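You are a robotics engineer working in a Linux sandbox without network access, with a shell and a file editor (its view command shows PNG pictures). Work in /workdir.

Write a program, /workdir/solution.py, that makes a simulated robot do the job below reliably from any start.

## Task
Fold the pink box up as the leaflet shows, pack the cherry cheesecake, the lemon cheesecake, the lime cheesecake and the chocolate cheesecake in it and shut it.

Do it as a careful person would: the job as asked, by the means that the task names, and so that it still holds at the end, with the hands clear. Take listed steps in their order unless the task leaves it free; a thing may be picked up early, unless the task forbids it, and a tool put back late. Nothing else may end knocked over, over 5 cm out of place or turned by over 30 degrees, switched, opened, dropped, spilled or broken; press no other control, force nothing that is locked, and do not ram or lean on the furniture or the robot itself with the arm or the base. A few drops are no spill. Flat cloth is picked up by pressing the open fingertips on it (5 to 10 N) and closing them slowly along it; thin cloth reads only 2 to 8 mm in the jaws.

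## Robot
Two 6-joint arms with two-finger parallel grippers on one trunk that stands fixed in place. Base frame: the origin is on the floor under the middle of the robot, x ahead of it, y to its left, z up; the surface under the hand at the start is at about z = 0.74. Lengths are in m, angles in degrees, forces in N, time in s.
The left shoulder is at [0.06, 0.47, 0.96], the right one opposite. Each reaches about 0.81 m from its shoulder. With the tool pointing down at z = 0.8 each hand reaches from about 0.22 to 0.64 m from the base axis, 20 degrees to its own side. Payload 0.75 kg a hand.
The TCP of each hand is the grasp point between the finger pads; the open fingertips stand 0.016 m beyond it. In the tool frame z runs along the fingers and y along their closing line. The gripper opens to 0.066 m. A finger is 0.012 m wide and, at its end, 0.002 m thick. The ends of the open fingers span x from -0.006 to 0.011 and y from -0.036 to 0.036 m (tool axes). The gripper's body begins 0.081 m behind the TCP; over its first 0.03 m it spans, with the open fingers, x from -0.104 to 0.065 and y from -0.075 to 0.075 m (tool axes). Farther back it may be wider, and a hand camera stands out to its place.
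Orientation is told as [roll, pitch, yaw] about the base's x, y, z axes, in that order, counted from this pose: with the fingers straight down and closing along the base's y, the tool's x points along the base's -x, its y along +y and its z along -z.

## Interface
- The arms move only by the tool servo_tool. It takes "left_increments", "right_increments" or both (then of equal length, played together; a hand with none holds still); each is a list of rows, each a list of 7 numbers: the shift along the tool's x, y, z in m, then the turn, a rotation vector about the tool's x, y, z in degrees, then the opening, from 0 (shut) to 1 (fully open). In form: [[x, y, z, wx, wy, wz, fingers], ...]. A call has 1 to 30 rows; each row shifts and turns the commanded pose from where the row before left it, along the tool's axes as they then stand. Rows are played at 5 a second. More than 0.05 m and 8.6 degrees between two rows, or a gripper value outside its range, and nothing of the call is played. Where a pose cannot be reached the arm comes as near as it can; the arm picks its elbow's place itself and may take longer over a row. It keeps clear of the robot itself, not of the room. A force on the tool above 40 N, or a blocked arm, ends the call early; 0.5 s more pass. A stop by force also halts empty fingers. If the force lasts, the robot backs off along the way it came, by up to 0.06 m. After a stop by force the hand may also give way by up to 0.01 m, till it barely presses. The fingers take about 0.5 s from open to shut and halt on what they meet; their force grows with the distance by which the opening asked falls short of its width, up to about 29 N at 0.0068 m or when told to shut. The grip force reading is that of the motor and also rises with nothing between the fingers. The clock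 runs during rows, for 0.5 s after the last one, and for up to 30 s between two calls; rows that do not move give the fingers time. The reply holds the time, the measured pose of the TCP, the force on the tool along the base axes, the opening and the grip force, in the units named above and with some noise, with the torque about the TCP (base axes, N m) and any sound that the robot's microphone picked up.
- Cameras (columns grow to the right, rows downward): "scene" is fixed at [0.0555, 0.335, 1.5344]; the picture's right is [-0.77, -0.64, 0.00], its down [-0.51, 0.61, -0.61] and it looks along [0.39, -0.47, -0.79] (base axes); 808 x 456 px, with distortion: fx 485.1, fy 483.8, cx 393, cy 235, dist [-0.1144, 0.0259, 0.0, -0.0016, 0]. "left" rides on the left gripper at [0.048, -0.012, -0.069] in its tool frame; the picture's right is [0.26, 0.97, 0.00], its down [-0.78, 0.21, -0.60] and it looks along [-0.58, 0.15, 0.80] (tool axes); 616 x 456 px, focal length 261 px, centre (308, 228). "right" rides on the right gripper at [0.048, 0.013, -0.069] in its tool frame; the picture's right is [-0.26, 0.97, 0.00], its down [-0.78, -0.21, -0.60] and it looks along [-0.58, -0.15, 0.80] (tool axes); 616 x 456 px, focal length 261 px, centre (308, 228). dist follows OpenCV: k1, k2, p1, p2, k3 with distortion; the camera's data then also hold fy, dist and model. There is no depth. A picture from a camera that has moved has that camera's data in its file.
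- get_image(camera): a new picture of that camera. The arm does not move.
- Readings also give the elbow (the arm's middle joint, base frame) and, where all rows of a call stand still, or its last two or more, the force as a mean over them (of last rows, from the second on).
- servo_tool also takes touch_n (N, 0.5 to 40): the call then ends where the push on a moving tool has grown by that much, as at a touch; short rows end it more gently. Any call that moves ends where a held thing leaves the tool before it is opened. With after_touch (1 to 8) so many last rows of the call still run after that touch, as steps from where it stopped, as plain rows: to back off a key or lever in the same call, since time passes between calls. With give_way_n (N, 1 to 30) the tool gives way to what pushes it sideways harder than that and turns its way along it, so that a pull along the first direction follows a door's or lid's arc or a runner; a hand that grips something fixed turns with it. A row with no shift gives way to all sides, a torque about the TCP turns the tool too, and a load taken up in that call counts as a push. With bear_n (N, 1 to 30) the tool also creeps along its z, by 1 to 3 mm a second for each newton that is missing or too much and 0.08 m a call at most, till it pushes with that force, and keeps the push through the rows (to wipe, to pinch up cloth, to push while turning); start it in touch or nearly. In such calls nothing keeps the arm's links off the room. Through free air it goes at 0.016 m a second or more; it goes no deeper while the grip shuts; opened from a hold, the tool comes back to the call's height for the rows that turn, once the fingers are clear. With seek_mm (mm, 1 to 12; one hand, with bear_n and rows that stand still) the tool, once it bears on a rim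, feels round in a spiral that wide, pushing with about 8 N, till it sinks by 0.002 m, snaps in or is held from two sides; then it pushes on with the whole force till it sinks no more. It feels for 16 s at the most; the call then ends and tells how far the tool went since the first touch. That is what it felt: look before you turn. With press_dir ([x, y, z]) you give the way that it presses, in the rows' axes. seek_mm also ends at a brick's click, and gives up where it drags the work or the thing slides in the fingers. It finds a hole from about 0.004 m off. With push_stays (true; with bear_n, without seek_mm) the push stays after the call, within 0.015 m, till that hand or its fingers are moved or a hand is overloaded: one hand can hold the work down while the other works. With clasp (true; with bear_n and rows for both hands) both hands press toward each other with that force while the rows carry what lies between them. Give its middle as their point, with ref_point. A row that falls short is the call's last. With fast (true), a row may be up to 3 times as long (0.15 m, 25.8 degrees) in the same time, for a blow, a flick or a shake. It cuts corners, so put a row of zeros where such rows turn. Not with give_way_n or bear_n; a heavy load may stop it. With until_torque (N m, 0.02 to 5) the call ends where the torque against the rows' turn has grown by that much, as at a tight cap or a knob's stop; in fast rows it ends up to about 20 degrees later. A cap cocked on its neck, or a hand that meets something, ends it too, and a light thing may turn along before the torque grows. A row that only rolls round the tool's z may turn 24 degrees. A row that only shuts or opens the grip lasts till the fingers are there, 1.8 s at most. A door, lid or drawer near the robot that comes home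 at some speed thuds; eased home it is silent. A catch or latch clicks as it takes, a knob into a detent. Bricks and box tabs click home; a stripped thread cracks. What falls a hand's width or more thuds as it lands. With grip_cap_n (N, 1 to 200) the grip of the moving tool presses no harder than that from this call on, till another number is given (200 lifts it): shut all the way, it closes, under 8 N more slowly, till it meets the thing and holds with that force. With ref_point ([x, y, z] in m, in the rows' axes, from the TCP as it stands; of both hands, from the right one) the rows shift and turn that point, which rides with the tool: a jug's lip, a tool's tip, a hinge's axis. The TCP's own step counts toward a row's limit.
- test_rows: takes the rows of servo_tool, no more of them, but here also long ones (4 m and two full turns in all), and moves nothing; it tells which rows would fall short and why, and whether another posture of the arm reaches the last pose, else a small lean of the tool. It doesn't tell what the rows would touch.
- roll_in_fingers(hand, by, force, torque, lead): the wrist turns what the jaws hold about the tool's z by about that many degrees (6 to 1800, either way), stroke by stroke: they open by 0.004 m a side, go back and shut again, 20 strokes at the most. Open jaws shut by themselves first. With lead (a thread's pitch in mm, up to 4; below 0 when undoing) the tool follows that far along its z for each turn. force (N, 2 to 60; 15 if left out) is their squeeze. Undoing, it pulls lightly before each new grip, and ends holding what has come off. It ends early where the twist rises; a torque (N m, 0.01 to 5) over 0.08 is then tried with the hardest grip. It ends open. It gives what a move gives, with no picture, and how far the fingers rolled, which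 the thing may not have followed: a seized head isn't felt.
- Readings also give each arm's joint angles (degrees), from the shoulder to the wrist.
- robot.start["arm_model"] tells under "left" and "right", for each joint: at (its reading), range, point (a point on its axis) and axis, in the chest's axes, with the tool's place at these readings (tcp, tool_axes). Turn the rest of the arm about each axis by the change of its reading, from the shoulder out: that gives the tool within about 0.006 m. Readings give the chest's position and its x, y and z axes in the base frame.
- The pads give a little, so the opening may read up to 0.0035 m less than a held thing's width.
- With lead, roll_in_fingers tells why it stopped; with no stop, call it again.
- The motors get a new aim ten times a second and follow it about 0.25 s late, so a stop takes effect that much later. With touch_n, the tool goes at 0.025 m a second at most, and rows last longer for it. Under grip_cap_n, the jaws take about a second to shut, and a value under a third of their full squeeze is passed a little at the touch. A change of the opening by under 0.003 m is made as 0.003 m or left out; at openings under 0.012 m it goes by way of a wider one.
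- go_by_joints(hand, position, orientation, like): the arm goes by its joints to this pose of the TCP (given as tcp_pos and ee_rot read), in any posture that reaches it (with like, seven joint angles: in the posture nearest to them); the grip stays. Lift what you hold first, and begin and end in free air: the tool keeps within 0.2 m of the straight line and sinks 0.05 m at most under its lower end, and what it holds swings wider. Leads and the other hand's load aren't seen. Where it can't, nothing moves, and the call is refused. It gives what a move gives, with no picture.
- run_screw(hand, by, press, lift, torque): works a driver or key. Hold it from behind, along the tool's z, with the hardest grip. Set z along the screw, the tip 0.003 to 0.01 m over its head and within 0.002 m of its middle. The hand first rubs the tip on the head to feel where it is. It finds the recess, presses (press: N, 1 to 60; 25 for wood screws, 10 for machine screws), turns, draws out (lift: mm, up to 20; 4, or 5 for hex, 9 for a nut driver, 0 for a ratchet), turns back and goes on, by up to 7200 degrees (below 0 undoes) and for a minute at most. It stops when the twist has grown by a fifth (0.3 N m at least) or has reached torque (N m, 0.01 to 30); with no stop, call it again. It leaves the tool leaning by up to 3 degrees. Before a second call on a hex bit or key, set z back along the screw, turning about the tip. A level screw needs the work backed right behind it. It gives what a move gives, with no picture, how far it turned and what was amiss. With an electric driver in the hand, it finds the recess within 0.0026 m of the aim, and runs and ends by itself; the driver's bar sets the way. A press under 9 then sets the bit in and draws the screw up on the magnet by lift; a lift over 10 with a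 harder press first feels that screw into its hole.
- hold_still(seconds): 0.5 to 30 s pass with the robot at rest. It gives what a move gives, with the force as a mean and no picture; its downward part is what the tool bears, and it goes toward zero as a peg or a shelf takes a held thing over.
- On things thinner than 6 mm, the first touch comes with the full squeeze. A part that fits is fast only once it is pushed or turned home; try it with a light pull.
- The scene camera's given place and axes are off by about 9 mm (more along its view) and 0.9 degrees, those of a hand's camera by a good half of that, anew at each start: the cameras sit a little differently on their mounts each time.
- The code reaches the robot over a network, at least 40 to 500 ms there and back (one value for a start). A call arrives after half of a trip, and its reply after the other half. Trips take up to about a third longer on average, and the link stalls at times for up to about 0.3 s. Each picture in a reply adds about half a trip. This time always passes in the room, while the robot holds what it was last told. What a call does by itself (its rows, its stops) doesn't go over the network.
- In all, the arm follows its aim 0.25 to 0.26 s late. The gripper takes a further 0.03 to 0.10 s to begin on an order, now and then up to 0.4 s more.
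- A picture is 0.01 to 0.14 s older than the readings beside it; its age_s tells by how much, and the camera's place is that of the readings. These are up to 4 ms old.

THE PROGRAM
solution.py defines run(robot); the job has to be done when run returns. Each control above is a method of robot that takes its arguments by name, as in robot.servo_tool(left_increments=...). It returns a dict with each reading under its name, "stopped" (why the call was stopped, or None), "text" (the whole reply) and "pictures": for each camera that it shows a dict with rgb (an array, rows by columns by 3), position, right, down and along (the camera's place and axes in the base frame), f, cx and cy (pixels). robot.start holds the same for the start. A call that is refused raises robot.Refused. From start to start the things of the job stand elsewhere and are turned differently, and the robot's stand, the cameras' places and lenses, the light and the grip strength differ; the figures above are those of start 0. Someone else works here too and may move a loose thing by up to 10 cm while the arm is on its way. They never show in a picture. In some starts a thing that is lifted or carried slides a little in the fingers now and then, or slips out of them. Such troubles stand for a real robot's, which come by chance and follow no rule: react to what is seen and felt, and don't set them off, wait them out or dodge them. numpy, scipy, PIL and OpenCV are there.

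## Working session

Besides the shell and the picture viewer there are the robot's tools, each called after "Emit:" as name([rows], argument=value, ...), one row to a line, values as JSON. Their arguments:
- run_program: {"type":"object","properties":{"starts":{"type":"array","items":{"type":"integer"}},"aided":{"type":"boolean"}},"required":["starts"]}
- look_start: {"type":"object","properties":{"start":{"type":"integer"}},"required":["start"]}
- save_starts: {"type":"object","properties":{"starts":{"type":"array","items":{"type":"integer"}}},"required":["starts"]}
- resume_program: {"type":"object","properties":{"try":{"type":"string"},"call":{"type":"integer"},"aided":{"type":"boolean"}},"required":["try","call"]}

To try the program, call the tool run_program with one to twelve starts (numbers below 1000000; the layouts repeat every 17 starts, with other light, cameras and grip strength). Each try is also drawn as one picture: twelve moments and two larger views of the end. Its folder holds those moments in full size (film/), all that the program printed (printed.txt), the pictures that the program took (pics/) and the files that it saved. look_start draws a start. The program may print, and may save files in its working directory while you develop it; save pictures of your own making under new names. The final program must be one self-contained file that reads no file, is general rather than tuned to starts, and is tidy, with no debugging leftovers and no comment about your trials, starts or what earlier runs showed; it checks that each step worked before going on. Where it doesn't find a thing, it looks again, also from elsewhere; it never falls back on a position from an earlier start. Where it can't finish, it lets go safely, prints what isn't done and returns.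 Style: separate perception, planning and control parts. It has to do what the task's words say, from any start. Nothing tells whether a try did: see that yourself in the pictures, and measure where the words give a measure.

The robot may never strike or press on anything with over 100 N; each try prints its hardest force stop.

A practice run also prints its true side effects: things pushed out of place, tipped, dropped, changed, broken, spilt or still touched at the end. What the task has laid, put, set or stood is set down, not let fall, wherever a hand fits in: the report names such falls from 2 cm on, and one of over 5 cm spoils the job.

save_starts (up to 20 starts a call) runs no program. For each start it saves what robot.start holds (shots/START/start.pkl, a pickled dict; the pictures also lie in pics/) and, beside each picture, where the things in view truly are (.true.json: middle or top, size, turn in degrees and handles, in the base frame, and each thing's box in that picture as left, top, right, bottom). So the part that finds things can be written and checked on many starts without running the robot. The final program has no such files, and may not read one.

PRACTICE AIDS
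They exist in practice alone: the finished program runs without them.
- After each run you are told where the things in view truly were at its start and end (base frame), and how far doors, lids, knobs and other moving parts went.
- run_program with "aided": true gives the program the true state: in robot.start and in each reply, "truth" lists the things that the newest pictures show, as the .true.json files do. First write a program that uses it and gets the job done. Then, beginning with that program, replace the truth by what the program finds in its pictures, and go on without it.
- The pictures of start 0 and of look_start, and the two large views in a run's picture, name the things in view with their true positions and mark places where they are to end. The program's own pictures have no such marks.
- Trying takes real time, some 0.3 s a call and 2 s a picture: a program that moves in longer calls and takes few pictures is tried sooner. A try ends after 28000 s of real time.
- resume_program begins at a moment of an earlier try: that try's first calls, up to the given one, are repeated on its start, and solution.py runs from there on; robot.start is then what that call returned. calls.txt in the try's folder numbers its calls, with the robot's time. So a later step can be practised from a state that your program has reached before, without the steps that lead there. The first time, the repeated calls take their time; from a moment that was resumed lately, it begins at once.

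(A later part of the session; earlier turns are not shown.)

```bash
cd /workdir; ls; wc -l src/parts/*.py src/final.py; cmp src/final.py tmp/final_082.py; cat solution.py | head -50
```

```text
build.sh
l.sh
o.sh
pics
runs
shots
solution.py
src
start0
tmp
   350 src/parts/p1_models.py
   686 src/parts/p2_perception.py
   656 src/parts/p3_planning.py
   285 src/parts/p4_control.py
   749 src/parts/p5_job.py
  2726 src/final.py
  5452 total
import sys;sys.path.insert(0,'/workdir/src')
from devlog import *
def run(robot):
    print({k:v for k,v in robot.start.items() if k.startswith(('right_','left_'))})
    for c in('scene','left','right'):
        r=robot.get_image(camera=c);tr=r['truth']
        print(c,brief(true_folds(tr)),[(t['name'],t['centre'],t.get('yaw'),t.get('tilt')) for t in tr if t['name'] in('pink box','cake board')])
```

```bash
cd /workdir; cat src/parts/p5_job.py
```

```text
# ==================================================================================================
# The job: each step looks, acts and checks; after a setback it is taken up again from what is seen
# ==================================================================================================

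class Job:
    """The steps of the leaflet, the packing and the shutting."""

    TRIES = 8

    def __init__(self, robot):
        self.rig = Rig(robot)
        self.world, self.planner = self.rig.world, self.rig.planner
        self.uncalibrated = set(HANDS)
        self.pins = {}                       # hand -> the key with which it presses the card down
        self.doubts = {}                     # fold -> its range, while its angle is unconfirmed
        self.locked = False                  # whether the front wall's tabs are in their slots
        self.seated = False                  # whether they were pressed home since it was last held
        self.confirmed = False               # whether the wide view outweighs a close one that fails
        self.spots = list(SPOTS)             # those that are still free
        self.tried = Counter()               # how often each cake has been reached for
        self.taken_from = None               # the key at which the cake in the hand was taken

    def steps(self):
        step = functools.partial
        return [('find the box and the cakes', self.survey),
                ('raise the two sides', self.raise_sides),
                ('fold the four ears', self.fold_ears),
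                ('raise the front wall', self.raise_front),
                ('roll the inner wall over the ears', self.roll_front),
                ('raise the back wall', self.raise_back),
                ('fold the wings and the flap', self.fold_wings),
                *[(f'pack the {flavour} cheesecake', step(self.pack, flavour)) for flavour in FLAVOURS],
                ('shut the box', self.shut)]

    def run(self):
        steps = self.steps()
        for number, (title, action) in enumerate(steps):
            if not self.persist(title, action):
                self.withdraw()
                print('Not done:', '; '.join(title for title, _ in steps[number:]))
                return
        self.withdraw()
        print('The box is folded, packed and shut.')

    def persist(self, title, action):
        for attempt in range(self.TRIES):
            self.confirmed = attempt >= self.TRIES // 2
            try:
                if attempt:
                    self.recover()
                action()
                return True
            except Setback as setback:
                print(f'{title}: {setback}')
        return False

    # ---- Looking ---------------------------------------------------------------------------------

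    def look(self, camera):
        picture = self.rig.look(camera)
        if camera in self.uncalibrated and self.rig.gap(camera) > OPEN - 12 \
                and self.world.fit_mount(picture):
            self.uncalibrated.discard(camera)
        return picture

    def glance(self, hand):
        """Check the box from close by just before acting; returns the picture."""
        before, picture = self.world.place, self.look(hand)
        self.world.nudge(1, 0.3)
        if not self.world.follow([picture]) and not self.confirmed:
            raise Setback('the box is not as it was last seen')
        if norm(self.world.place[:2] - before[:2]) > 0.025:
            raise Setback('the box has moved')
        return picture

    def aim(self, hand):
        """The box frame after a glance."""
        self.glance(hand)
        return self.world.box

    def inspect(self, hand, view):
        """Find the box's place and its doubtful folds from a viewpoint, or else from others."""
        self.go_to_view(hand, view)
        if not self.world.follow([self.look(hand)], self.doubts, anywhere=True):
            self.search_box()
        self.doubts = {}

    def go_to_view(self, hand, view):
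        """Go to a viewpoint in the box frame, or as near to it as the arm reaches."""
        key = view.on(self.world.box)
        back = unit((self.rig.arms[hand].kinematics.shoulder - key.tip) * [1, 1, 0])
        options = [key.shifted(*back * distance) for distance in range(0, 200, 25)]
        self.rig.travel(hand, options[self.planner.choose(hand, [[k] for k in options], np.eye(4))[0]])

    def search_box(self):
        self.release()
        for left, right in zip(TABLE_VIEWS['left'], TABLE_VIEWS['right']):
            self.rig.travel('right', right)
            self.rig.travel('left', left)
            pictures = [self.look(camera) for camera in ('right', 'left', 'scene')]
            if self.world.follow(pictures, self.doubts, anywhere=True):
                self.rig.travel('left', LEFT_PARK)
                return
        raise Setback('the box is not to be seen')

    def survey(self):
        rig, world = self.rig, self.world
        for left, right in zip(TABLE_VIEWS['left'], TABLE_VIEWS['right']):
            rig.jump('right', right)
            rig.jump('left', left)
            scene = self.look('scene')
            if world.find_blank([self.look('right'), scene]):
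                break
        else:
            raise Setback('the flat box is not to be seen')
        self.inspect('right', ABOVE_BASE)
        picture = self.look('left')
        world.align(picture)
        world.board = find_board([(p, world.camera(p)[0]) for p in (picture, scene)])
        self.search_cakes(FLAVOURS)
        rig.travel('left', LEFT_PARK)

    def search_cakes(self, wanted):
        """Look the table over, and the box once it is a tray, until these cakes have been seen."""
        world, best = self.world, {}
        views = TABLE_VIEWS['left'] + [ABOVE_TRAY.on(world.box)] * self.locked
        for view in views[:1] + views[:0:-1]:
            self.go_to_view('left', view.on(inverse(world.box)))
            picture = self.look('left')
            world.follow([picture])
            camera = world.camera(picture)[0]
            for base in (BOARD_SIZE[2], 0):
                for sighting in find_cakes(picture, camera, TABLE + (base + CAKE_HEIGHT) * MM):
                    flavour = flavour_of(sighting.tint)
                    score = sighting.score + 0.25 * (world.over_board(sighting.top) == bool(base))
                    if flavour in wanted and score > best.get(flavour, 0) \
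                            and not world.is_packed(sighting.top):
                        best[flavour] = score
                        world.cakes[flavour] = fit_rim(picture, camera, sighting.top)[0]
            if len(best) == len(wanted):
                return
        raise Setback('no cheesecake seen of ' + ', '.join(set(wanted) - set(best)))

    # ---- Holding the box down, letting go and moving it ------------------------------------------

    def pin(self, hand, options, force):
        """Press the card on the table with a hand's fingertips, unless it already does so."""
        if any(self.pins.get(hand) is option for option in options):
            return
        self.release(hand)
        key = self.planner.pick(hand, options)
        self.rig.travel(hand, key.raised(65).jaws(OPEN), self.world.box)
        box = self.aim(hand)
        self.rig.approach(hand, key.raised(9), box)
        self.pins[hand] = key
        self.rig.move(box, step=4, **{hand: [key.pressing(4), key.pressing(force)]})

    def release(self, *hands):
        """Take these hands, or both, off the card that they press."""
        for hand in hands or HANDS:
            if self.pins.pop(hand, None):
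                goal = self.rig.goal[hand]
                self.rig.move(step=15, **{hand: [goal, goal.raised(85)]})

    def let_go(self):
        """Open the working hand and draw it back, then take the other one off the card."""
        if self.world.held is not None:
            self.put_back()
        for hand in HANDS:
            goal = self.rig.goal[hand]
            if hand not in self.pins and goal.tip[2] < TABLE + 0.14:
                wider = goal.jaws(min(OPEN, self.rig.gap(hand) + 16), rows=3)
                self.rig.move(step=12, grip=Rig.FULL_GRIP,
                              **{hand: [wider, self.planner.retreat(hand, wider)]})
        self.release()
        self.world.nudge(8, 3)

    def recover(self):
        self.let_go()
        if self.world.cakes:
            self.rig.travel('left', LEFT_PARK)
            self.inspect('right', ABOVE_LID if self.locked else ABOVE_BASE)

    def withdraw(self):
        """Leave the hands empty and clear of everything."""
        for action in (self.let_go, lambda: self.rig.travel('left', LEFT_PARK),
                       lambda: self.rig.travel('right', TABLE_VIEWS['right'][0])):
            try:
                action()
            except Setback as setback:
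                print(f'withdraw: {setback}')

    def bring_box(self, name, *later):
        """See to it that the box lies where a stage can be done, and later ones too if possible."""
        for _ in range(3):
            if self.planner.suits(name):
                return
            holds = [CREASES[side].astride(self.world.angle(side)) for side in ('side_r', 'side_l')
                     if self.world.angle(side) > 60]
            places = self.planner.places_near(name, turning=bool(holds))
            place, slack = self.planner.station((name, *later), places)
            if later and slack < 0.002:
                place, slack = self.planner.station([name], places)
            if place is None:
                raise Setback('there is no room to move the box within reach')
            if norm((place - self.world.place) * [1, 1, 0.15]) < 0.008:
                return
            self.release()
            holds = [key for key in holds if self.planner.can_slide('right', key, place)]
            if self.locked:
                self.slide_by_front(place)
            elif holds:
                self.slide_by_side(place, holds[0])
            else:
                self.drag(place)

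    def way_to(self, place):
        """Box frames from where the box lies to a place."""
        count = int(norm((place - self.world.place) * [1, 1, 0.2]) / 0.01) + 2
        return [on_table(p) for p in np.linspace(self.world.place, place, count)[1:]]

    def drag(self, place):
        """Draw the flat blank along under two fingertips."""
        self.pin('right', BASE_PINS['right'], 9)
        key = self.pins['right'].pressing(9)
        pull = 4 * unit(np.r_[place[:2] - self.world.place[:2], 0])
        keys = [key.on(box) for box in self.way_to(np.r_[place[:2], self.world.place[2]])]
        self.rig.move(right=[replace(k, force=k.force + pull) for k in keys])
        self.world.nudge(15, 6, np.r_[place[:2], self.world.place[2]])
        self.release()
        self.inspect('right', ABOVE_BASE)

    def slide_by_side(self, place, key):
        rig, world = self.rig, self.world
        rig.travel('left', LEFT_PARK)
        rig.travel('right', key.backed(50), world.box)
        rig.approach('right', key, self.aim('right'))
        rig.grasp('right', 'the card', (0.8, 6))
        way = self.way_to(place)
        rig.move(right=[key.jaws(0).on(box) for box in way])
        world.nudge(8, 3, place)
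        rig.move(way[-1], step=15, right=[key.jaws(40, rows=3), key.backed(60)])
        self.inspect('right', ABOVE_BASE)

    def grip_front(self, grip):
        """Take the finished front wall between the left fingers."""
        rig = self.rig
        key = self.planner.pick('left', [on_wall(22, 36, tilt) for tilt in (6, 10, 14)])
        self.inspect('left', BEFORE_FRONT)
        rig.travel('left', key.raised(55), self.world.box)
        rig.approach('left', key, self.aim('left'))
        self.seated = False
        rig.grasp('left', 'the front wall', (6, 16), grip, rest=3)
        return key

    def slide_by_front(self, place):
        key = self.grip_front(8)
        way = self.way_to(place)
        self.rig.move(left=[key.jaws(0).on(box) for box in way])
        self.world.nudge(6, 2, place)
        self.rig.move(way[-1], step=15, grip=Rig.FULL_GRIP, left=[key.jaws(36, rows=3), key.raised(70)])
        self.check_front()
        self.press_front(10)

    # ---- Folding ---------------------------------------------------------------------------------

    def stand(self, crease, inset, roll):
        """Set the standing finger on the card; returns the box frame as the finger felt it."""
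        rig, box, key = self.rig, self.world.box, crease.key(inset, roll, OPEN)
        rig.approach('right', key.raised(7), box, tolerance=1)
        rig.move(box, step=3, right=[key.raised(1), key.pressing(5)])
        box = pose(position=np.clip(rig.error('right'), -0.004, 0.004)) @ box
        rig.rebase('right', key.on(box))
        return box

    def pinch(self, crease, target):
        """Pinch a panel's edge once, and fold it as far towards a target as the hold allows."""
        rig, world, name = self.rig, self.world, crease.hinges[0]
        fold = max(0, world.angle(*crease.hinges))
        above = crease.key(*crease.start(fold), OPEN).raised(crease.length * sind(fold) + 25)
        rig.travel('right', above, world.box)
        self.glance('right')
        fold = max(0, world.angle(*crease.hinges))
        inset, roll = crease.start(fold)
        box = self.stand(crease, inset, roll)
        self.doubts[name] = 0, 110
        world.nudge(8, 2)
        world.loosen(1 + fold / 10, *[ear for ear in EARS if ear.endswith(name[-2:])])
        try:
            if fold - roll < 22:
                self.lift_edge(crease, inset, crease.lifting(inset, fold, roll), box)
            else:
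                stages = crease.bending(inset, fold, roll, target)
                self.bend_panel(crease, inset, stages, box, 30 if stages[-1][0] == target else 1)
        except Slipped:
            world.loosen(15, name)
        finally:
            self.unpinch(crease, inset, box)

    def lift_edge(self, crease, inset, stages, box):
        """Squeeze a low panel's edge lightly and take it up by rolling the hand."""
        rig, rest, press = self.rig, crease.rest(stages[-1][0]), crease.LIFTING_PRESS
        self.world.expect(8, **{crease.hinges[0]: rest})
        keys = [crease.touching(inset, stage, press, 3).jaws(0) for stage in stages]
        rig.move(right=rig.goal['right'].pressing(press))
        rig.move(box, rest=3, grip=11 if stages[0][0] < crease.FLAT else 8, right=keys[0].jaws(0, 4))
        if rig.gap('right') < crease.width(inset, *stages[0]) - 12:
            raise Setback("the finger missed the card's edge")
        rig.arms['right'].holding = True
        rig.move(box, rest=4, right=keys[1:])
        rig.arms['right'].holding = False
        rig.move(box, right=[crease.touching(inset, stage, 16, 2).jaws(0)
                             for stage in stages[::-2] if stage[0] > rest])

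    def bend_panel(self, crease, inset, stages, box, held):
        """Close the jaws over a panel, hold it there for so many seconds and ease it back."""
< truncated lines 319-449 >
        """See that the front wall stands, as it only does while its tabs hold."""
        self.doubts['front'] = 30, 95
        self.inspect('left', BEFORE_FRONT)
        self.locked = self.front_stands()
        if not self.locked:
            self.world.expect(15, top=40, inner=75)
            raise Setback('the front wall is not locked')

    def press_front(self, seconds):
        """Bear on the front wall, and on the lid if it is down: tabs go home and folds take a set."""
        rig = self.rig
        key = self.planner.pick('left', [on_front_edge(tilt) for tilt in (3, 6, 9, 12)])
        rig.travel('left', key.raised(38), self.world.box)
        box = self.aim('left')
        rig.approach('left', key.raised(9), box, tolerance=1)
        rig.move(box, step=3, rest=3, left=[key.raised(2).pressing(4), key.pressing(24)])
        rig.wait(seconds)
        rig.move(box, step=10, left=[key.raised(2), key.raised(48)])
        self.world.nudge(2, 1)
        self.seated = True

    def draw_in(self):
        """Draw the box nearer by the half-rolled wall while the left hand comes upright."""
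        place = self.planner.station(['lock'], self.planner.places_ahead('lock'), 0.008)[0]
        if place is None:
            raise Setback('there is no room to draw the box within reach')
        half = on_table((self.world.place + place) / 2)
        self.rig.move(step=8, turn=3, grip=Rig.FULL_GRIP, left=[
            straddling(-72, 27, 18, 17, x=ASIDE).on(half),
            straddling(-73, 22, 9, 14, x=ASIDE).on(on_table(place))])
        self.world.nudge(4, 1, place)
        return self.world.box

    def lock(self, box):
        """Close the double wall, drive its tabs into their slots, and let it go."""
        rig, world = self.rig, self.world
        world.expect(5, front=90, top=45, inner=120, side_l=87, side_r=87)
        rig.move(box, step=2, rest=3, left=on_wall(20, 0, 8, ASIDE).jaws(0, rows=3))
        for tilt in (0, -6):
            if not rig.clicks and 13.5 < rig.gap('left') < 28:
                self.lever_inner_wall(box, tilt)
        if not rig.clicks and not 6 < rig.gap('left') < 14:
            world.expect(15, front=70, top=40, inner=90)
            raise Setback('the inner wall did not come down')
        if not rig.clicks:
            self.press_ridge(box)
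        self.locked = rig.clicks > 0
        world.expect(1, front=90, side_l=89, side_r=89, **dict.fromkeys(EARS, 90))
        wide = on_wall(17, 28, 8, ASIDE)
        rig.move(box, step=15, grip=Rig.FULL_GRIP, left=[wide.jaws(28, rows=3), wide.raised(60)])

    def lever_inner_wall(self, box, least_tilt):
        """Shut an inner wall whose tabs have run aground: the inner finger lifts it as it pushes."""
        levers = [wall_lever(tilt) for tilt in range(least_tilt, 7, 3)]
        down, shut = levers[self.planner.choose('left', [down for down, _ in levers], box, -0.003)[0]]
        self.rig.move(box, step=4, left=down)
        self.rig.move(box, step=2, rest=3, left=shut)

    def press_ridge(self, box):
        """Press on the closed wall's top while the jaws by turns guide the tabs and let them sink."""
        rig, firm, light = self.rig, Rig.FULL_GRIP, 3
        first = [(14, 7, firm), (24, 7, firm), (24, 9, firm)]
        by_turns = [(24, 0, firm), (26, 10, firm)] * 3
        lightly = [(2, 0, light), (26, 0, light), (28, 0, light), (30, 0, light)]
        rig.travel('right', on_ridge(-10, 100), box)
        rig.move(box, step=14, right=[on_ridge(-76, 75), on_ridge(-76, 62)])
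        for force, width, grip in first + by_turns + lightly + by_turns:
            if not rig.clicks:
                rig.move(box, step=2, rest=3, grip=grip, right=on_ridge(-75, 53, force),
                         left=on_wall(17, width, 8, ASIDE).jaws(width, rows=3).pressing(6))
        rig.move(box, step=12, grip=firm,
                 right=[on_ridge(-75, 56), on_ridge(-70, 75), on_ridge(0, 110)])

    def raise_back(self):
        """Tip the box so that the right hand gets under the lid, and swing lid and back wall up."""
        rig, world = self.rig, self.world
        if world.angle('back') > 25:
            return
        self.bring_box('back', 'wings')
        self.inspect('right', ABOVE_LID)
        wall = self.grip_front(Rig.FULL_GRIP).jaws(0)
        box = world.box
        self.doubts.update(back=(0, 70), lid=(-10, 40))
        rig.travel('right', beyond_flap(345, 30), box)
        rig.move(box, turn=4, left=[wall.on(tipped(part * TIPPING)) for part in np.arange(1, 5) / 4])
        rig.move(box, step=12, right=beyond_flap(288, 22))
        rig.move(box, left=[wall.on(tipped(angle)) for angle in np.linspace(TIPPING, 0, 8)[1:]],
                 right=[under_flap(40 - angle, 0).on(tipped(angle))
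                        for angle in np.linspace(TIPPING, 0, 8)[1:]])
        world.expect(8, back=36, lid=10)
        world.nudge(4, 1.5)
        rig.move(box, rest=3, right=[under_flap(angle, 8) for angle in range(41, 91, 7)])
        rig.move(box, rest=18, right=[under_flap(91, angle) for angle in (15, 22, 30)])
        rig.move(box, right=[under_flap(91, 20), under_flap(91, 10),
                             *[under_flap(angle, 5) for angle in range(85, 29, -8)],
                             behind(280, 125), beyond_flap(360, 90)])
        rig.move(box, step=15, left=[wall.jaws(30, rows=3), wall.jaws(30).raised(60)])
        self.inspect('right', ABOVE_LID)
        if world.angle('back') < 25:
            raise Setback('the back wall did not come up')

    def fold_wings(self):
        def unfolded():
            return [name for name in (*WINGS, 'flap') if self.world.angle(name) < TWISTS[name].least]

        for name in unfolded():
            self.bring_box('wings')
            self.pin('left', BASE_PINS['left'], 15)
            self.doubts.update(back=(0, 60), lid=(-10, 40))
            self.twist(name)
            if name == 'flap':
                self.world.expect(6, back=min(self.world.angle('back'), 19))
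            self.world.loosen(4, 'back', 'lid', name)
            self.inspect('right', ABOVE_LID)
        if unfolded():
            raise Setback('a wing or the flap has sprung back')
        self.release()

    # ---- Packing and shutting --------------------------------------------------------------------

    def see_cake(self, flavour, near, reach):
        """The middle of a cake's top, seen by the left hand within reach of a point; or None.

        Where the loose cakes around it stand is noted too.
        """
        picture = self.look('left')
        self.world.follow([picture])
        camera, guesses = self.world.camera(picture)[0], []
        for sighting in find_cakes(picture, camera, near[2], near[:2] - 0.1, near[:2] + 0.1)[::-1]:
            name = flavour_of(sighting.tint)
            if name == flavour:
                guesses.insert(0, sighting.top)
            elif name in self.world.cakes and norm(sighting.top - near) > 0.04 \
                    and not self.world.is_packed(sighting.top):
                self.world.cakes[name] = sighting.top
        for guess in guesses + [near]:
            top, share = fit_rim(picture, camera, guess)
            if share > 0.4 and norm(top[:2] - near[:2]) < reach:
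                return top
        return None

    def pack(self, flavour):
        rig, world = self.rig, self.world
        waiting = [name for name in FLAVOURS if name not in world.packed]
        if not self.locked and not world.packed:
            self.roll_front()
        self.bring_box('pack')
        self.check_front()
        if not self.seated:
            self.press_front(10)
        if self.tried[flavour] or not world.packed:
            self.search_cakes(waiting)
        self.tried[flavour] += 1

        # Far cakes have to be held with leaning fingers, which suits the back row.
        shoulder = rig.arms['left'].kinematics.shoulder
        waiting.sort(key=lambda name: -norm(world.cakes[name] - shoulder))
        spot = self.spots[waiting.index(flavour)]
        tilts = self.planner.spot_tilts(spot)
        tilt = self.take_cake(flavour, tilts)
        self.place_cake(on_spot(spot, np.clip(tilt, *tilts), 0))
        top = self.see_cake(flavour, apply(world.box, spot_top(spot)),
                            0.008 if self.tried[flavour] < 2 else 0.015)
        if top is None:
            raise Setback('the cake is not on its spot')
        world.packed[flavour] = apply(inverse(world.box), top)
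        self.spots.remove(spot)

    def take_cake(self, flavour, tilts):
        """Lift a cake with a light grip; returns the fingers' tilt."""
        def key_now():
            return on_cake(world.cakes[flavour], *grasp)

        def look_again(reach):
            top = self.see_cake(flavour, world.cakes[flavour], reach)
            if top is None:
                raise Setback('the cake is not where it was seen')
            world.cakes[flavour] = top

        rig, world = self.rig, self.world
        grasp = None
        for _ in range(3):
            last, grasp = grasp, self.planner.cake_grasp(flavour, tilts)
            if last and np.allclose(grasp, last, atol=7):
                break
            rig.travel('left', key_now().raised(60))
            look_again(0.03)
        rig.approach('left', key_now().raised(28), tolerance=1.5)
        look_again(0.01)
        key, top = key_now(), world.cakes[flavour]
        rig.move(step=8, free=True, left=key)
        rig.grasp('left', 'the cake', (34, 50), grip=4, rest=8)
        del world.cakes[flavour]
        self.taken_from, world.held = key.jaws(0), inverse(key.pose) @ pose(position=top)
        rig.move(step=12, left=self.taken_from.raised(45))
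        return grasp[0]

    def place_cake(self, key):
        """Carry the cake to a key in the box, allowing for how it is seen to sit in the fingers."""
        rig, world = self.rig, self.world
        rig.travel('left', key.raised(65), world.box, lowest=73)
        picture = self.glance('left')
        if rig.gap('left') < 30:
            raise Setback('the cake slipped from the fingers')
        cake = world.tool('left') @ world.held
        top, share = fit_rim(picture, world.camera(picture)[0], cake[:3, 3], cake[:3, 2])
        slid = (top - cake[:3, 3]) @ world.tool('left')[:3, :3] * [1, 0, 1] * (share > 0.3)
        key = key.shifted(*-np.clip(key.pose[:3, :3] @ slid / MM, -6, (6, 6, 0)))
        rig.approach('left', key.raised(35), world.box, tolerance=2)
        self.set_down(key.on(world.box))
        world.nudge(2, 1)

    def set_down(self, key):
        rig = self.rig
        rig.move(step=7, rest=2, left=key.raised(-1))
        self.world.held = None
        rig.move(left=key.raised(-1).jaws(CAKE_FREE, rows=3))
        rig.move(step=12, left=key.jaws(CAKE_FREE).raised(75))

    def put_back(self):
        """Set a cake that is still in the fingers down where it was taken."""
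        if self.rig.gap('left') > 30:
            self.rig.travel('left', self.taken_from.raised(40), lowest=73)
            self.set_down(self.taken_from)
        self.world.held = None

    def swing_lid(self):
        """Take the lid up from behind and lean it over until the flap hangs above the front wall."""
        rig, world = self.rig, self.world
        if world.angle('back', 'lid') < 60:
            self.inspect('right', ABOVE_LID)
            box, back, lid = world.box, world.angle('back'), world.angle('lid')
            _, y, z = card_point('lid', 0, 276.2, 0, back=back, lid=lid)
            under = max(12, z - 50)
            rig.travel('right', behind(y + 30, z + 50, OPEN), box)
            rig.move(box, free=True, right=[behind(y + 25, under, OPEN), behind(y - 15, under, OPEN)])
        else:
            # A lid that has sprung back is bent evenly at its two creases.
            box, lid = world.box, min(world.angle('back', 'lid') / 2, 67)
            back = min(world.angle('back', 'lid') - lid, 90)
            rig.travel('right', behind_lid(back, lid, -35), box)
        self.doubts.update(back=(0, 95), lid=(0, 95))
        rig.move(box, step=15, right=[behind_lid(angle, lid, (angle - 90) / 5)
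                                      for angle in np.linspace(back, 90, 9)])
        rig.move(box, step=10, right=[behind_lid(90, angle, force=angle / 22)
                                      for angle in np.linspace(min(lid + 8, 67), 67, 8)])
        world.expect(2, back=89)
        world.expect(4, lid=67)
        world.nudge(4, 1)

    def tuck(self):
        """Bend the flap in behind the front wall and press the lid down; the right hand backs the box."""
        rig, world = self.rig, self.world
        flap = world.angle('flap')
        self.doubts.update(back=(0, 95), lid=(0, 95), flap=(0, 110))
        rig.travel('left', on_flap(23, flap, 30, back=90), world.box)
        box = self.aim('left')
        rig.approach('left', on_flap(23, flap, 8, back=90), box)
        rig.move(box, step=5, left=on_flap(23, flap + 5))
        rig.approach('right', [behind_lid(90, 67, -25), behind(100, 90, OPEN),
                               behind(94, 38, OPEN, at=(5, 0, 0))], box)
        backing = [behind(84, 38, OPEN, force=(0, -force, 0), at=(5, 0, 0)) for force in (1, 2.5)]
        rig.move(box, step=5, right=backing[0])
        rig.move(box, step=5, rest=3, right=backing[1],
                 left=[on_flap(23, angle, force=(angle - 55) / 20) for angle in (70, 80, 90, 100, 106)])
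        rig.move(box, rest=3, left=[on_flap(slope, np.interp(slope, (12, 17), (100, 106)), force=2.5)
                                    for slope in (20, 17, 14, 12)])
        rig.move(box, turn=5, rest=3, left=[on_lid(11, 30, 30, 2), on_lid(10, 10, 32, 2), on_lid(9, 3, 32, 2)])
        rig.move(box, step=4, rest=12, left=[on_lid(5, 3, 32, 3), on_lid(1, 3, 32, 5), on_lid(0, 3, 32, 12)])
        rig.move(box, step=6, left=[on_lid(0, 3, 32, off=5), on_lid(0, 3, 32, off=50)],
                 right=behind(110, 70, OPEN))
        world.expect(2, back=87, lid=92, flap=88)
        world.nudge(4, 1)

    def is_shut(self):
        angle = self.world.angle
        return angle('back') > 80 and angle('back', 'lid') > 174 and angle('flap') > 70

    def shut(self):
        self.go_to_view('right', ABOVE_LID)
        self.check_front()
        if not self.is_shut():
            if self.world.angle('back', 'lid') < 130:
                self.bring_box('pack')
                self.go_to_view('left', BEFORE_FRONT)
            self.swing_lid()
            self.inspect('left', BEFORE_FRONT)
            self.tuck()
            self.inspect('left', BEFORE_FRONT)
        if not self.is_shut():
            raise Setback('the lid is not down')
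        self.press_front(25)
        self.doubts.update(back=(40, 95), lid=(40, 95))
        self.inspect('left', BEFORE_FRONT)
        if not self.is_shut():
            raise Setback('the lid has come up again')


def run(robot):
    Job(robot).run()
```

```bash
cd /workdir; cp solution.py tmp/bed_last.py; cp tmp/final_082.py solution.py; sed -n 1,330p src/parts/p3_planning.py
```

```text
# ==================================================================================================
# Planning: the hands' waypoints in the box frame, where to put the box, and routes through the air
# ==================================================================================================

@dataclass
class Key:
    """A waypoint of a hand.

    width is the opening asked for (None keeps it). The tool pushes with force at the point at,
    given in tool axes from between the fingertips. The way to the key takes at least so many rows.
    """
    pose: np.ndarray
    width: float = None
    force: tuple = (0, 0, 0)
    at: tuple = (0, 0, 0)
    rows: int = 0

    @property
    def tip(self):
        return apply(self.pose, TIP)

    @property
    def wrench(self):
        lever = self.pose[:3, :3] @ (TIP + np.multiply(self.at, MM))
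        return np.r_[self.force, np.cross(lever, self.force)]

    def on(self, frame):
        return replace(self, pose=frame @ self.pose, force=frame[:3, :3] @ self.force)

    def shifted(self, *shift):
        return replace(self, pose=pose(position=np.multiply(shift, MM)) @ self.pose)

    def raised(self, height):
        return self.shifted(0, 0, height)

    def backed(self, distance):
        return replace(self, pose=self.pose @ pose(position=(0, 0, -distance * MM)))

    def jaws(self, width, rows=0):
        return replace(self, width=width, rows=rows)

    def pressing(self, newtons):
        return replace(self, force=-newtons * UP)


def tool_key(point, along, across, width=None, force=(0, 0, 0), at=(0, 0, 0)):
    """The key with fingers along one way, jaws across another, and the tool's point at on a point."""
    z = unit(along)
    x = unit(np.cross(across, z))
    axes = np.c_[x, np.cross(z, x), z]
    position = np.multiply(point, MM) - axes @ (TIP + np.multiply(at, MM))
    return Key(pose(axes, position), width, force, at)


def leaning(point, tilt, heading=90, **more):
    """The key with level jaws and fingers that point down and, by tilt, towards a heading."""
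    way = np.array([cosd(heading), sind(heading), 0])
    return tool_key(point, way * sind(tilt) - UP * cosd(tilt), np.cross(UP, way), **more)


LOWER, MIDDLE, UPPER = -1, 0, 1


def straddling(y, z, tilt, width, finger=MIDDLE, push=(0, 0), squeeze=0, x=0):
    """The key with jaws in the box's lengthwise plane, and one fingertip or their middle at y, z."""
    return tool_key((x, y, z), (0, sind(tilt), -cosd(tilt)), (0, -cosd(tilt), -sind(tilt)),
                    width - squeeze, (0, *push), (0, -finger * width / 2, 0))


def card_point(name, x, y, z, **degrees):
    """Where a point of the flat blank is once it is folded."""
    return apply(BLANK.frame(name, **degrees), np.array([x, y, z]) * MM) / MM


# Viewpoints in the box frame, and in the base frame.
ABOVE_BASE = leaning((0, 60, 170), 0, -90, width=OPEN)
ABOVE_FRONT = leaning((0, -68, 170), 0, -90, width=OPEN)
ABOVE_LID = leaning((0, 300, 260), -31, width=OPEN)
BEFORE_FRONT = leaning((0, -135, 180), 22, width=OPEN)
ABOVE_TRAY = leaning((0, 0, 150), 30, width=OPEN)
TABLE_VIEWS = {
    'left': [leaning(point, tilt, heading, width=OPEN) for point, tilt, heading in (
        ((310, 100, 1005), -10, -20), ((400, 220, 1005), 0, -110), ((400, 180, 1000), -10, -70),
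        ((450, 140, 990), 10, -70))],
    'right': [leaning(point, tilt, heading, width=OPEN) for point, tilt, heading in (
        ((400, -340, 1005), -10, 90), ((300, -220, 1005), -10, 20), ((400, -200, 1005), 0, 70))]}
LEFT_PARK = leaning((360, 190, 930), 20, -60, width=OPEN)


class Crease:
    """The pinch that raises a panel from a parent that lies flat.

    One finger stands on the parent, inset from the hinge. The other takes the panel's free edge.
    The jaws close while the hand rolls inward about the standing finger.
    """

    FLAT = 5                                 # up to this angle a panel is taken from the table
    LIFTING_PRESS, BENDING_PRESS = 21, 14    # newtons on the standing finger
    MOST_ROLL, BENDING_ROLL = 44, 32

    def __init__(self, hinges, hinge, outward, length, sign, inset, first, lip=0):
        self.hinges, self.length, self.sign, self.lip = hinges, length, sign, lip
        self.hinge, self.outward = np.r_[hinge, 0.0], np.r_[outward, 0.0]
        self.inset, self.first = inset, first

    def rest(self, fold, held=1):
        return rest_angle(fold - 10 * (len(self.hinges) - 1), held)

    def corners(self, inset, fold, roll):
        """The panel's corners from the standing finger: along the jaws, and up the fingers."""
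        along = np.array([cosd(fold), sind(fold)])
        half = np.array([along[1], -along[0]]) * CARD / 2
        root = [inset + BLADE + self.lip * cosd(fold / 2), self.lip * sind(fold / 2) - CARD / 2]
        points = np.array([half, self.length * along + half, self.length * along - half]) + root
        return points @ [cosd(roll), sind(roll)] - BLADE, points @ [-sind(roll), cosd(roll)]

    def width(self, inset, fold, roll):
        """The opening at which the closing finger touches the panel."""
        across, up = self.corners(inset, fold, roll)
        width = (across - np.maximum(up, 0) * np.tan(np.radians(5)))[1:].max()
        return max(width, np.interp(0, up[:2], across[:2])) if up[1] > 0 else width

    def start(self, fold):
        """The inset and the roll with which the open jaws go over the panel."""
        roll = -2.8 if fold < self.FLAT else np.clip(0.45 * (fold - 40), -1, 5)
        return min(self.inset, (OPEN - 4 - self.width(0, fold, roll)) / cosd(roll)), roll

    def key(self, inset, roll, width, press=0, brace=0):
        across = self.outward * cosd(roll) + UP * sind(roll)
        return tool_key(self.hinge - self.outward * (inset + BLADE) + UP * CARD,
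                        self.outward * sind(roll) - UP * cosd(roll), self.sign * across, width,
                        -press * UP - brace * self.outward, (0, -self.sign * (width / 2 + BLADE), 0))

    def touching(self, inset, stage, press=0, brace=0):
        return self.key(inset, stage[1], self.width(inset, *stage), press, brace)

    def lifting(self, inset, fold, roll):
        """Stages (fold, roll) in which the edge stays at one spot of the closing finger."""
        rolls = np.arange(-2, self.MOST_ROLL + 4.1, 0.5)
        spot = self.corners(inset, fold, roll)[1][1]
        stages = [(fold, roll)]
        while stages[-1][1] < self.MOST_ROLL \
                and stages[-1][0] + 5 <= (self.first if fold < self.FLAT else 90):
            angle = stages[-1][0] + 5
            heights = [-self.corners(inset, angle, r)[1][1] for r in rolls]
            stages.append((angle, float(np.interp(-spot, heights, rolls))))
        return stages

    def bending(self, inset, fold, roll, target):
        """Stages (fold, roll) in which the closing finger slides over the panel and bends it.

        The panel goes to the target, or as near to it as the standing finger lets it.
        """
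        stages, last = [], -np.inf
        for angle in np.arange(min(target, np.interp(inset, (20, 44), (125, 166))), 20, -1):
            rolled = np.interp(angle, (fold, self.BENDING_ROLL + 90), (roll, self.BENDING_ROLL))
            if last + 3.3 < self.width(inset, angle, rolled) < OPEN - 3:
                stages.insert(0, (angle, rolled))
                last = self.width(inset, angle, rolled)
        return stages

    def extremes(self):
        inset, roll = self.start(0)
        return [self.key(inset, roll, OPEN), self.key(self.inset, self.BENDING_ROLL, 20)] + [
            self.key(inset, roll, 20) for roll in np.linspace(0.5, 1, 4) * self.MOST_ROLL]

    def astride(self, fold):
        """The key that takes the standing panel by its faces."""
        along = self.outward * cosd(fold) + UP * sind(fold)
        return tool_key(self.hinge + 22 * along + UP * CARD / 2, -along,
                        self.sign * (self.outward * sind(fold) - UP * cosd(fold)), 40)


CREASES = {'side_l': Crease(['side_l'], (-81.5, 0), (-1, 0), 49.2, -1, 44, 26),
           'side_r': Crease(['side_r'], (81.5, 0), (1, 0), 49.2, 1, 44, 26),
           'inner': Crease(['inner', 'top'], (0, -128.3), (0, -1), 47.7, 1, 16, 41, lip=6.5)}


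class Twist:
    """A hold on a panel's two faces, by which the hand turns it about its hinge.

    The panel is turned to target and held there. Other hinges go along to the angles in bends.
    """

    def __init__(self, name, point, way, sign, target, held, least, steady=None, bends=None):
        self.name, self.target, self.held, self.least = name, target, held, least
        self.steady, self.bends = steady or {}, bends or {}
        self.hold = tool_key((*point, CARD / 2), (*way, 0), (0, 0, sign))

    def key(self, folds, **degrees):
        return self.hold.on(BLANK.frame(self.name, folds, **degrees))

    def sweep(self, folds, angle):
        """Keys from the panel at an angle to the panel at its target."""
        now = {name: np.degrees(folds[BLANK.index[name]]) for name in self.bends}
        keys = []
        for part in np.linspace(0, 1, int(abs(self.target - angle) / 7) + 2):
            bent = {name: now[name] + part * (end - now[name]) for name, end in self.bends.items()}
            bent[self.name] = angle + part * (self.target - angle)
            keys.append(self.key(folds, **bent, **self.steady))
        return keys

    def extremes(self, folds):
        keys = self.sweep(folds, 0)
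        return [self.key(folds).backed(45), self.key(folds)] + keys[6::6] + keys[-1:]


def make_twists():
    twists = [Twist('flap', (0, 297), (-sind(10), -cosd(10)), 1, 110, 0, 42,
                    bends={'back': 8, 'lid': 3})]
    for s, end in ((1, '_r'), (-1, '_l')):
        twists.append(Twist('wing' + end, (s * 109, 246), (-s * sind(30), -cosd(30)), s, 162, 10, 87))
        for ear, way, lean in (('front_ear', -1, 20), ('back_ear', 1, 10)):
            twists.append(Twist(ear + end, (s * 107, way * 121), (-s * cosd(lean), way * sind(lean)),
                                way, 158, 4, 65, steady={'side' + end: 88}))
    return {twist.name: twist for twist in twists}


TWISTS = make_twists()
EARS = ('front_ear_l', 'back_ear_l', 'back_ear_r', 'front_ear_r')
WINGS = ('wing_r', 'wing_l')

# Ways in which fingertips press the card on the table, the preferred first.
BASE_PINS = {'right': [leaning((15, 10, CARD), -18, width=50, at=(-5, 0, 0))],
             'left': [leaning((0, -15, CARD), tilt, width=60, at=(5, 0, 0)) for tilt in (20, 26)]}
FRONT_PINS = {end: [leaning((x, -168, CARD), tilt, 90 + turn, width=0, at=(5, 0, 0))
                    for tilt, turn in ((32, 0), (26, 0), (38, 0), (44, 15))]
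              for end, x in (('_l', 55), ('_r', -55))}


def front_scoop():
    """The lower finger goes under the inner wall's edge and wedges the front wall up."""
    key = functools.partial(straddling, tilt=32, width=56, finger=LOWER)
    return ([key(-195, 50), key(-190, 6)],
            [key(-165, 5, push=(1, 0)), key(-130, 7, push=(2, 0)), key(-104, 26, push=(3, 1)),
             key(-85, 40, push=(3, 0))],
            [key(-100, 36), key(-125, 42), key(-165, 80), key(-210, 75)])


ASIDE = 30                                   # the left hand's x on the front wall; it leaves room
Stroke = namedtuple('Stroke', 'keys step rest')


def front_roll(least_tilt, creased=False):
    """The lower finger stands the front wall up, the upper one rolls the inner wall over the ears.

    The first stroke is the approach. A wall that is creased already is met from lower down.
    """
    def key(y, z, tilt, width, push=(0, 0), squeeze=0):
        return straddling(y, z, max(tilt, least_tilt), width, UPPER, push, squeeze, ASIDE)

    last = [key(-58, 35, 32, 32, (0, -6), 2), key(-58, 30, 30, 26, (0, -6), 3)]
    if creased:
        return [Stroke([key(-135, 76, 45, 60), key(-115, 72, 45, 60)], 14, 1),
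                Stroke([key(-63, 68, 45, 60, (1, 0)), key(-44, 66, 45, 60, (2, -1))], 7, 3),
                Stroke([key(-50, 52, 42, 48, (1, -3)), key(-55, 41, 36, 38, (0, -5)), *last], 4, 3)]
    return [Stroke([key(-160, 70, 45, 50), key(-145, 72, 45, 50)], 14, 1),
            Stroke([key(-108, 87, 45, 50, (1, 0)), key(-72, 90, 45, 50, (2, -1)),
                    key(-50, 78, 45, 56, (2, -2)), key(-47, 65, 45, 56, (1, -3))], 7, 12),
            Stroke([key(-52, 78, 45, 56), key(-75, 90, 45, 56), key(-100, 90, 45, 56)], 10, 1),
            Stroke([key(-80, 84, 45, 54, (1, -1)), key(-62, 73, 45, 54, (1, -2)),
                    key(-58, 60, 45, 54, (0, -3))], 6, 3),
            Stroke([key(-58, 49, 40, 46, (0, -5)), key(-59, 40, 36, 40, (0, -6)), *last], 4, 3)]


def on_wall(z, width, tilt=6, x=0):
    """The left jaws astride the finished front wall."""
    return straddling(-75.75, z, tilt, width, x=x)


def wall_lever(tilt):
    """The left jaws reach low over the half-closed wall, and roll outward as they close on it."""
    return ([straddling(-68, 24, 8, 28, x=ASIDE).jaws(28, rows=3),
             straddling(-66.5, 12, tilt, 30, x=ASIDE)],
            [straddling(-80 + width / 2, 12 + rise, tilt + roll, width, squeeze=2, x=ASIDE)
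             for width, roll, rise in ((24, 0, 0), (20, 2, 0), (16, 5, 1), (12, 9, 2), (8, 12, 3))])


def on_ridge(y, z, force=0):
    """The right fingers' flank on the front wall's top, beside the left hand."""
    return leaning((-42, y, z), 68, -80, width=0, at=(7.5, 0, -7)).pressing(force)


def tipped(angle):
    """The box tipped up about its front edge, in the box frame."""
    return hinged(np.array([0, -80.5, 0]) * MM, (np.radians(angle), 0, 0))


def behind(y, z, width=0, **more):
    """The right hand reaching in from behind the box."""
    return leaning((0, y, z), -45, width=width, **more)


TIPPING = 27                                             # by which the box is tipped to get under it


def beyond_flap(y, z):
    """The right hand at the flap's end of the tipped box."""
    return behind(y, z).on(tipped(TIPPING - 9))


def under_flap(back, lid):
    return behind(*card_point('lid', 0, 292, 0, back=back, lid=lid)[1:])


def behind_lid(back, lid, depth=0, force=0):
    """The right fingertips on the lid's outside, the nearer to its hinge the more it is bent."""
    along, tilt = np.interp(lid, (10, 67), (128, 62)), np.interp(back + lid, (130, 165), (45, 20))
    outward = np.array([0, sind(back + lid), -cosd(back + lid)])
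    flank = -5 * np.clip(4 * outward @ [0, -cosd(tilt), sind(tilt)], -1, 1)
    return leaning(card_point('lid', 0, 128.3 + along, depth, back=back, lid=lid), -tilt,
                   width=OPEN, force=-force * outward, at=(flank, 0, 0))


def on_flap(slope, flap, off=0, force=0, back=86):
    """The left jaws over the corner of lid and flap, the lower fingertip on the flap."""
    degrees = dict(back=back, lid=180 - slope - back, flap=flap)
    point = card_point('flap', 0, 298.2, -off, **degrees)
    return straddling(*point[1:], 45, 28, LOWER, force * BLANK.frame('flap', **degrees)[1:3, 2])


def on_lid(slope, tilt, width, force=0, off=0):
    """The left jaws over the lid's front edge, the upper fingertip on the lid."""
    point = card_point('lid', 0, 256.3, -off, back=86, lid=94 - slope)
    return straddling(*point[1:], tilt, width, UPPER, (0, -force))


def on_front_edge(tilt):
```

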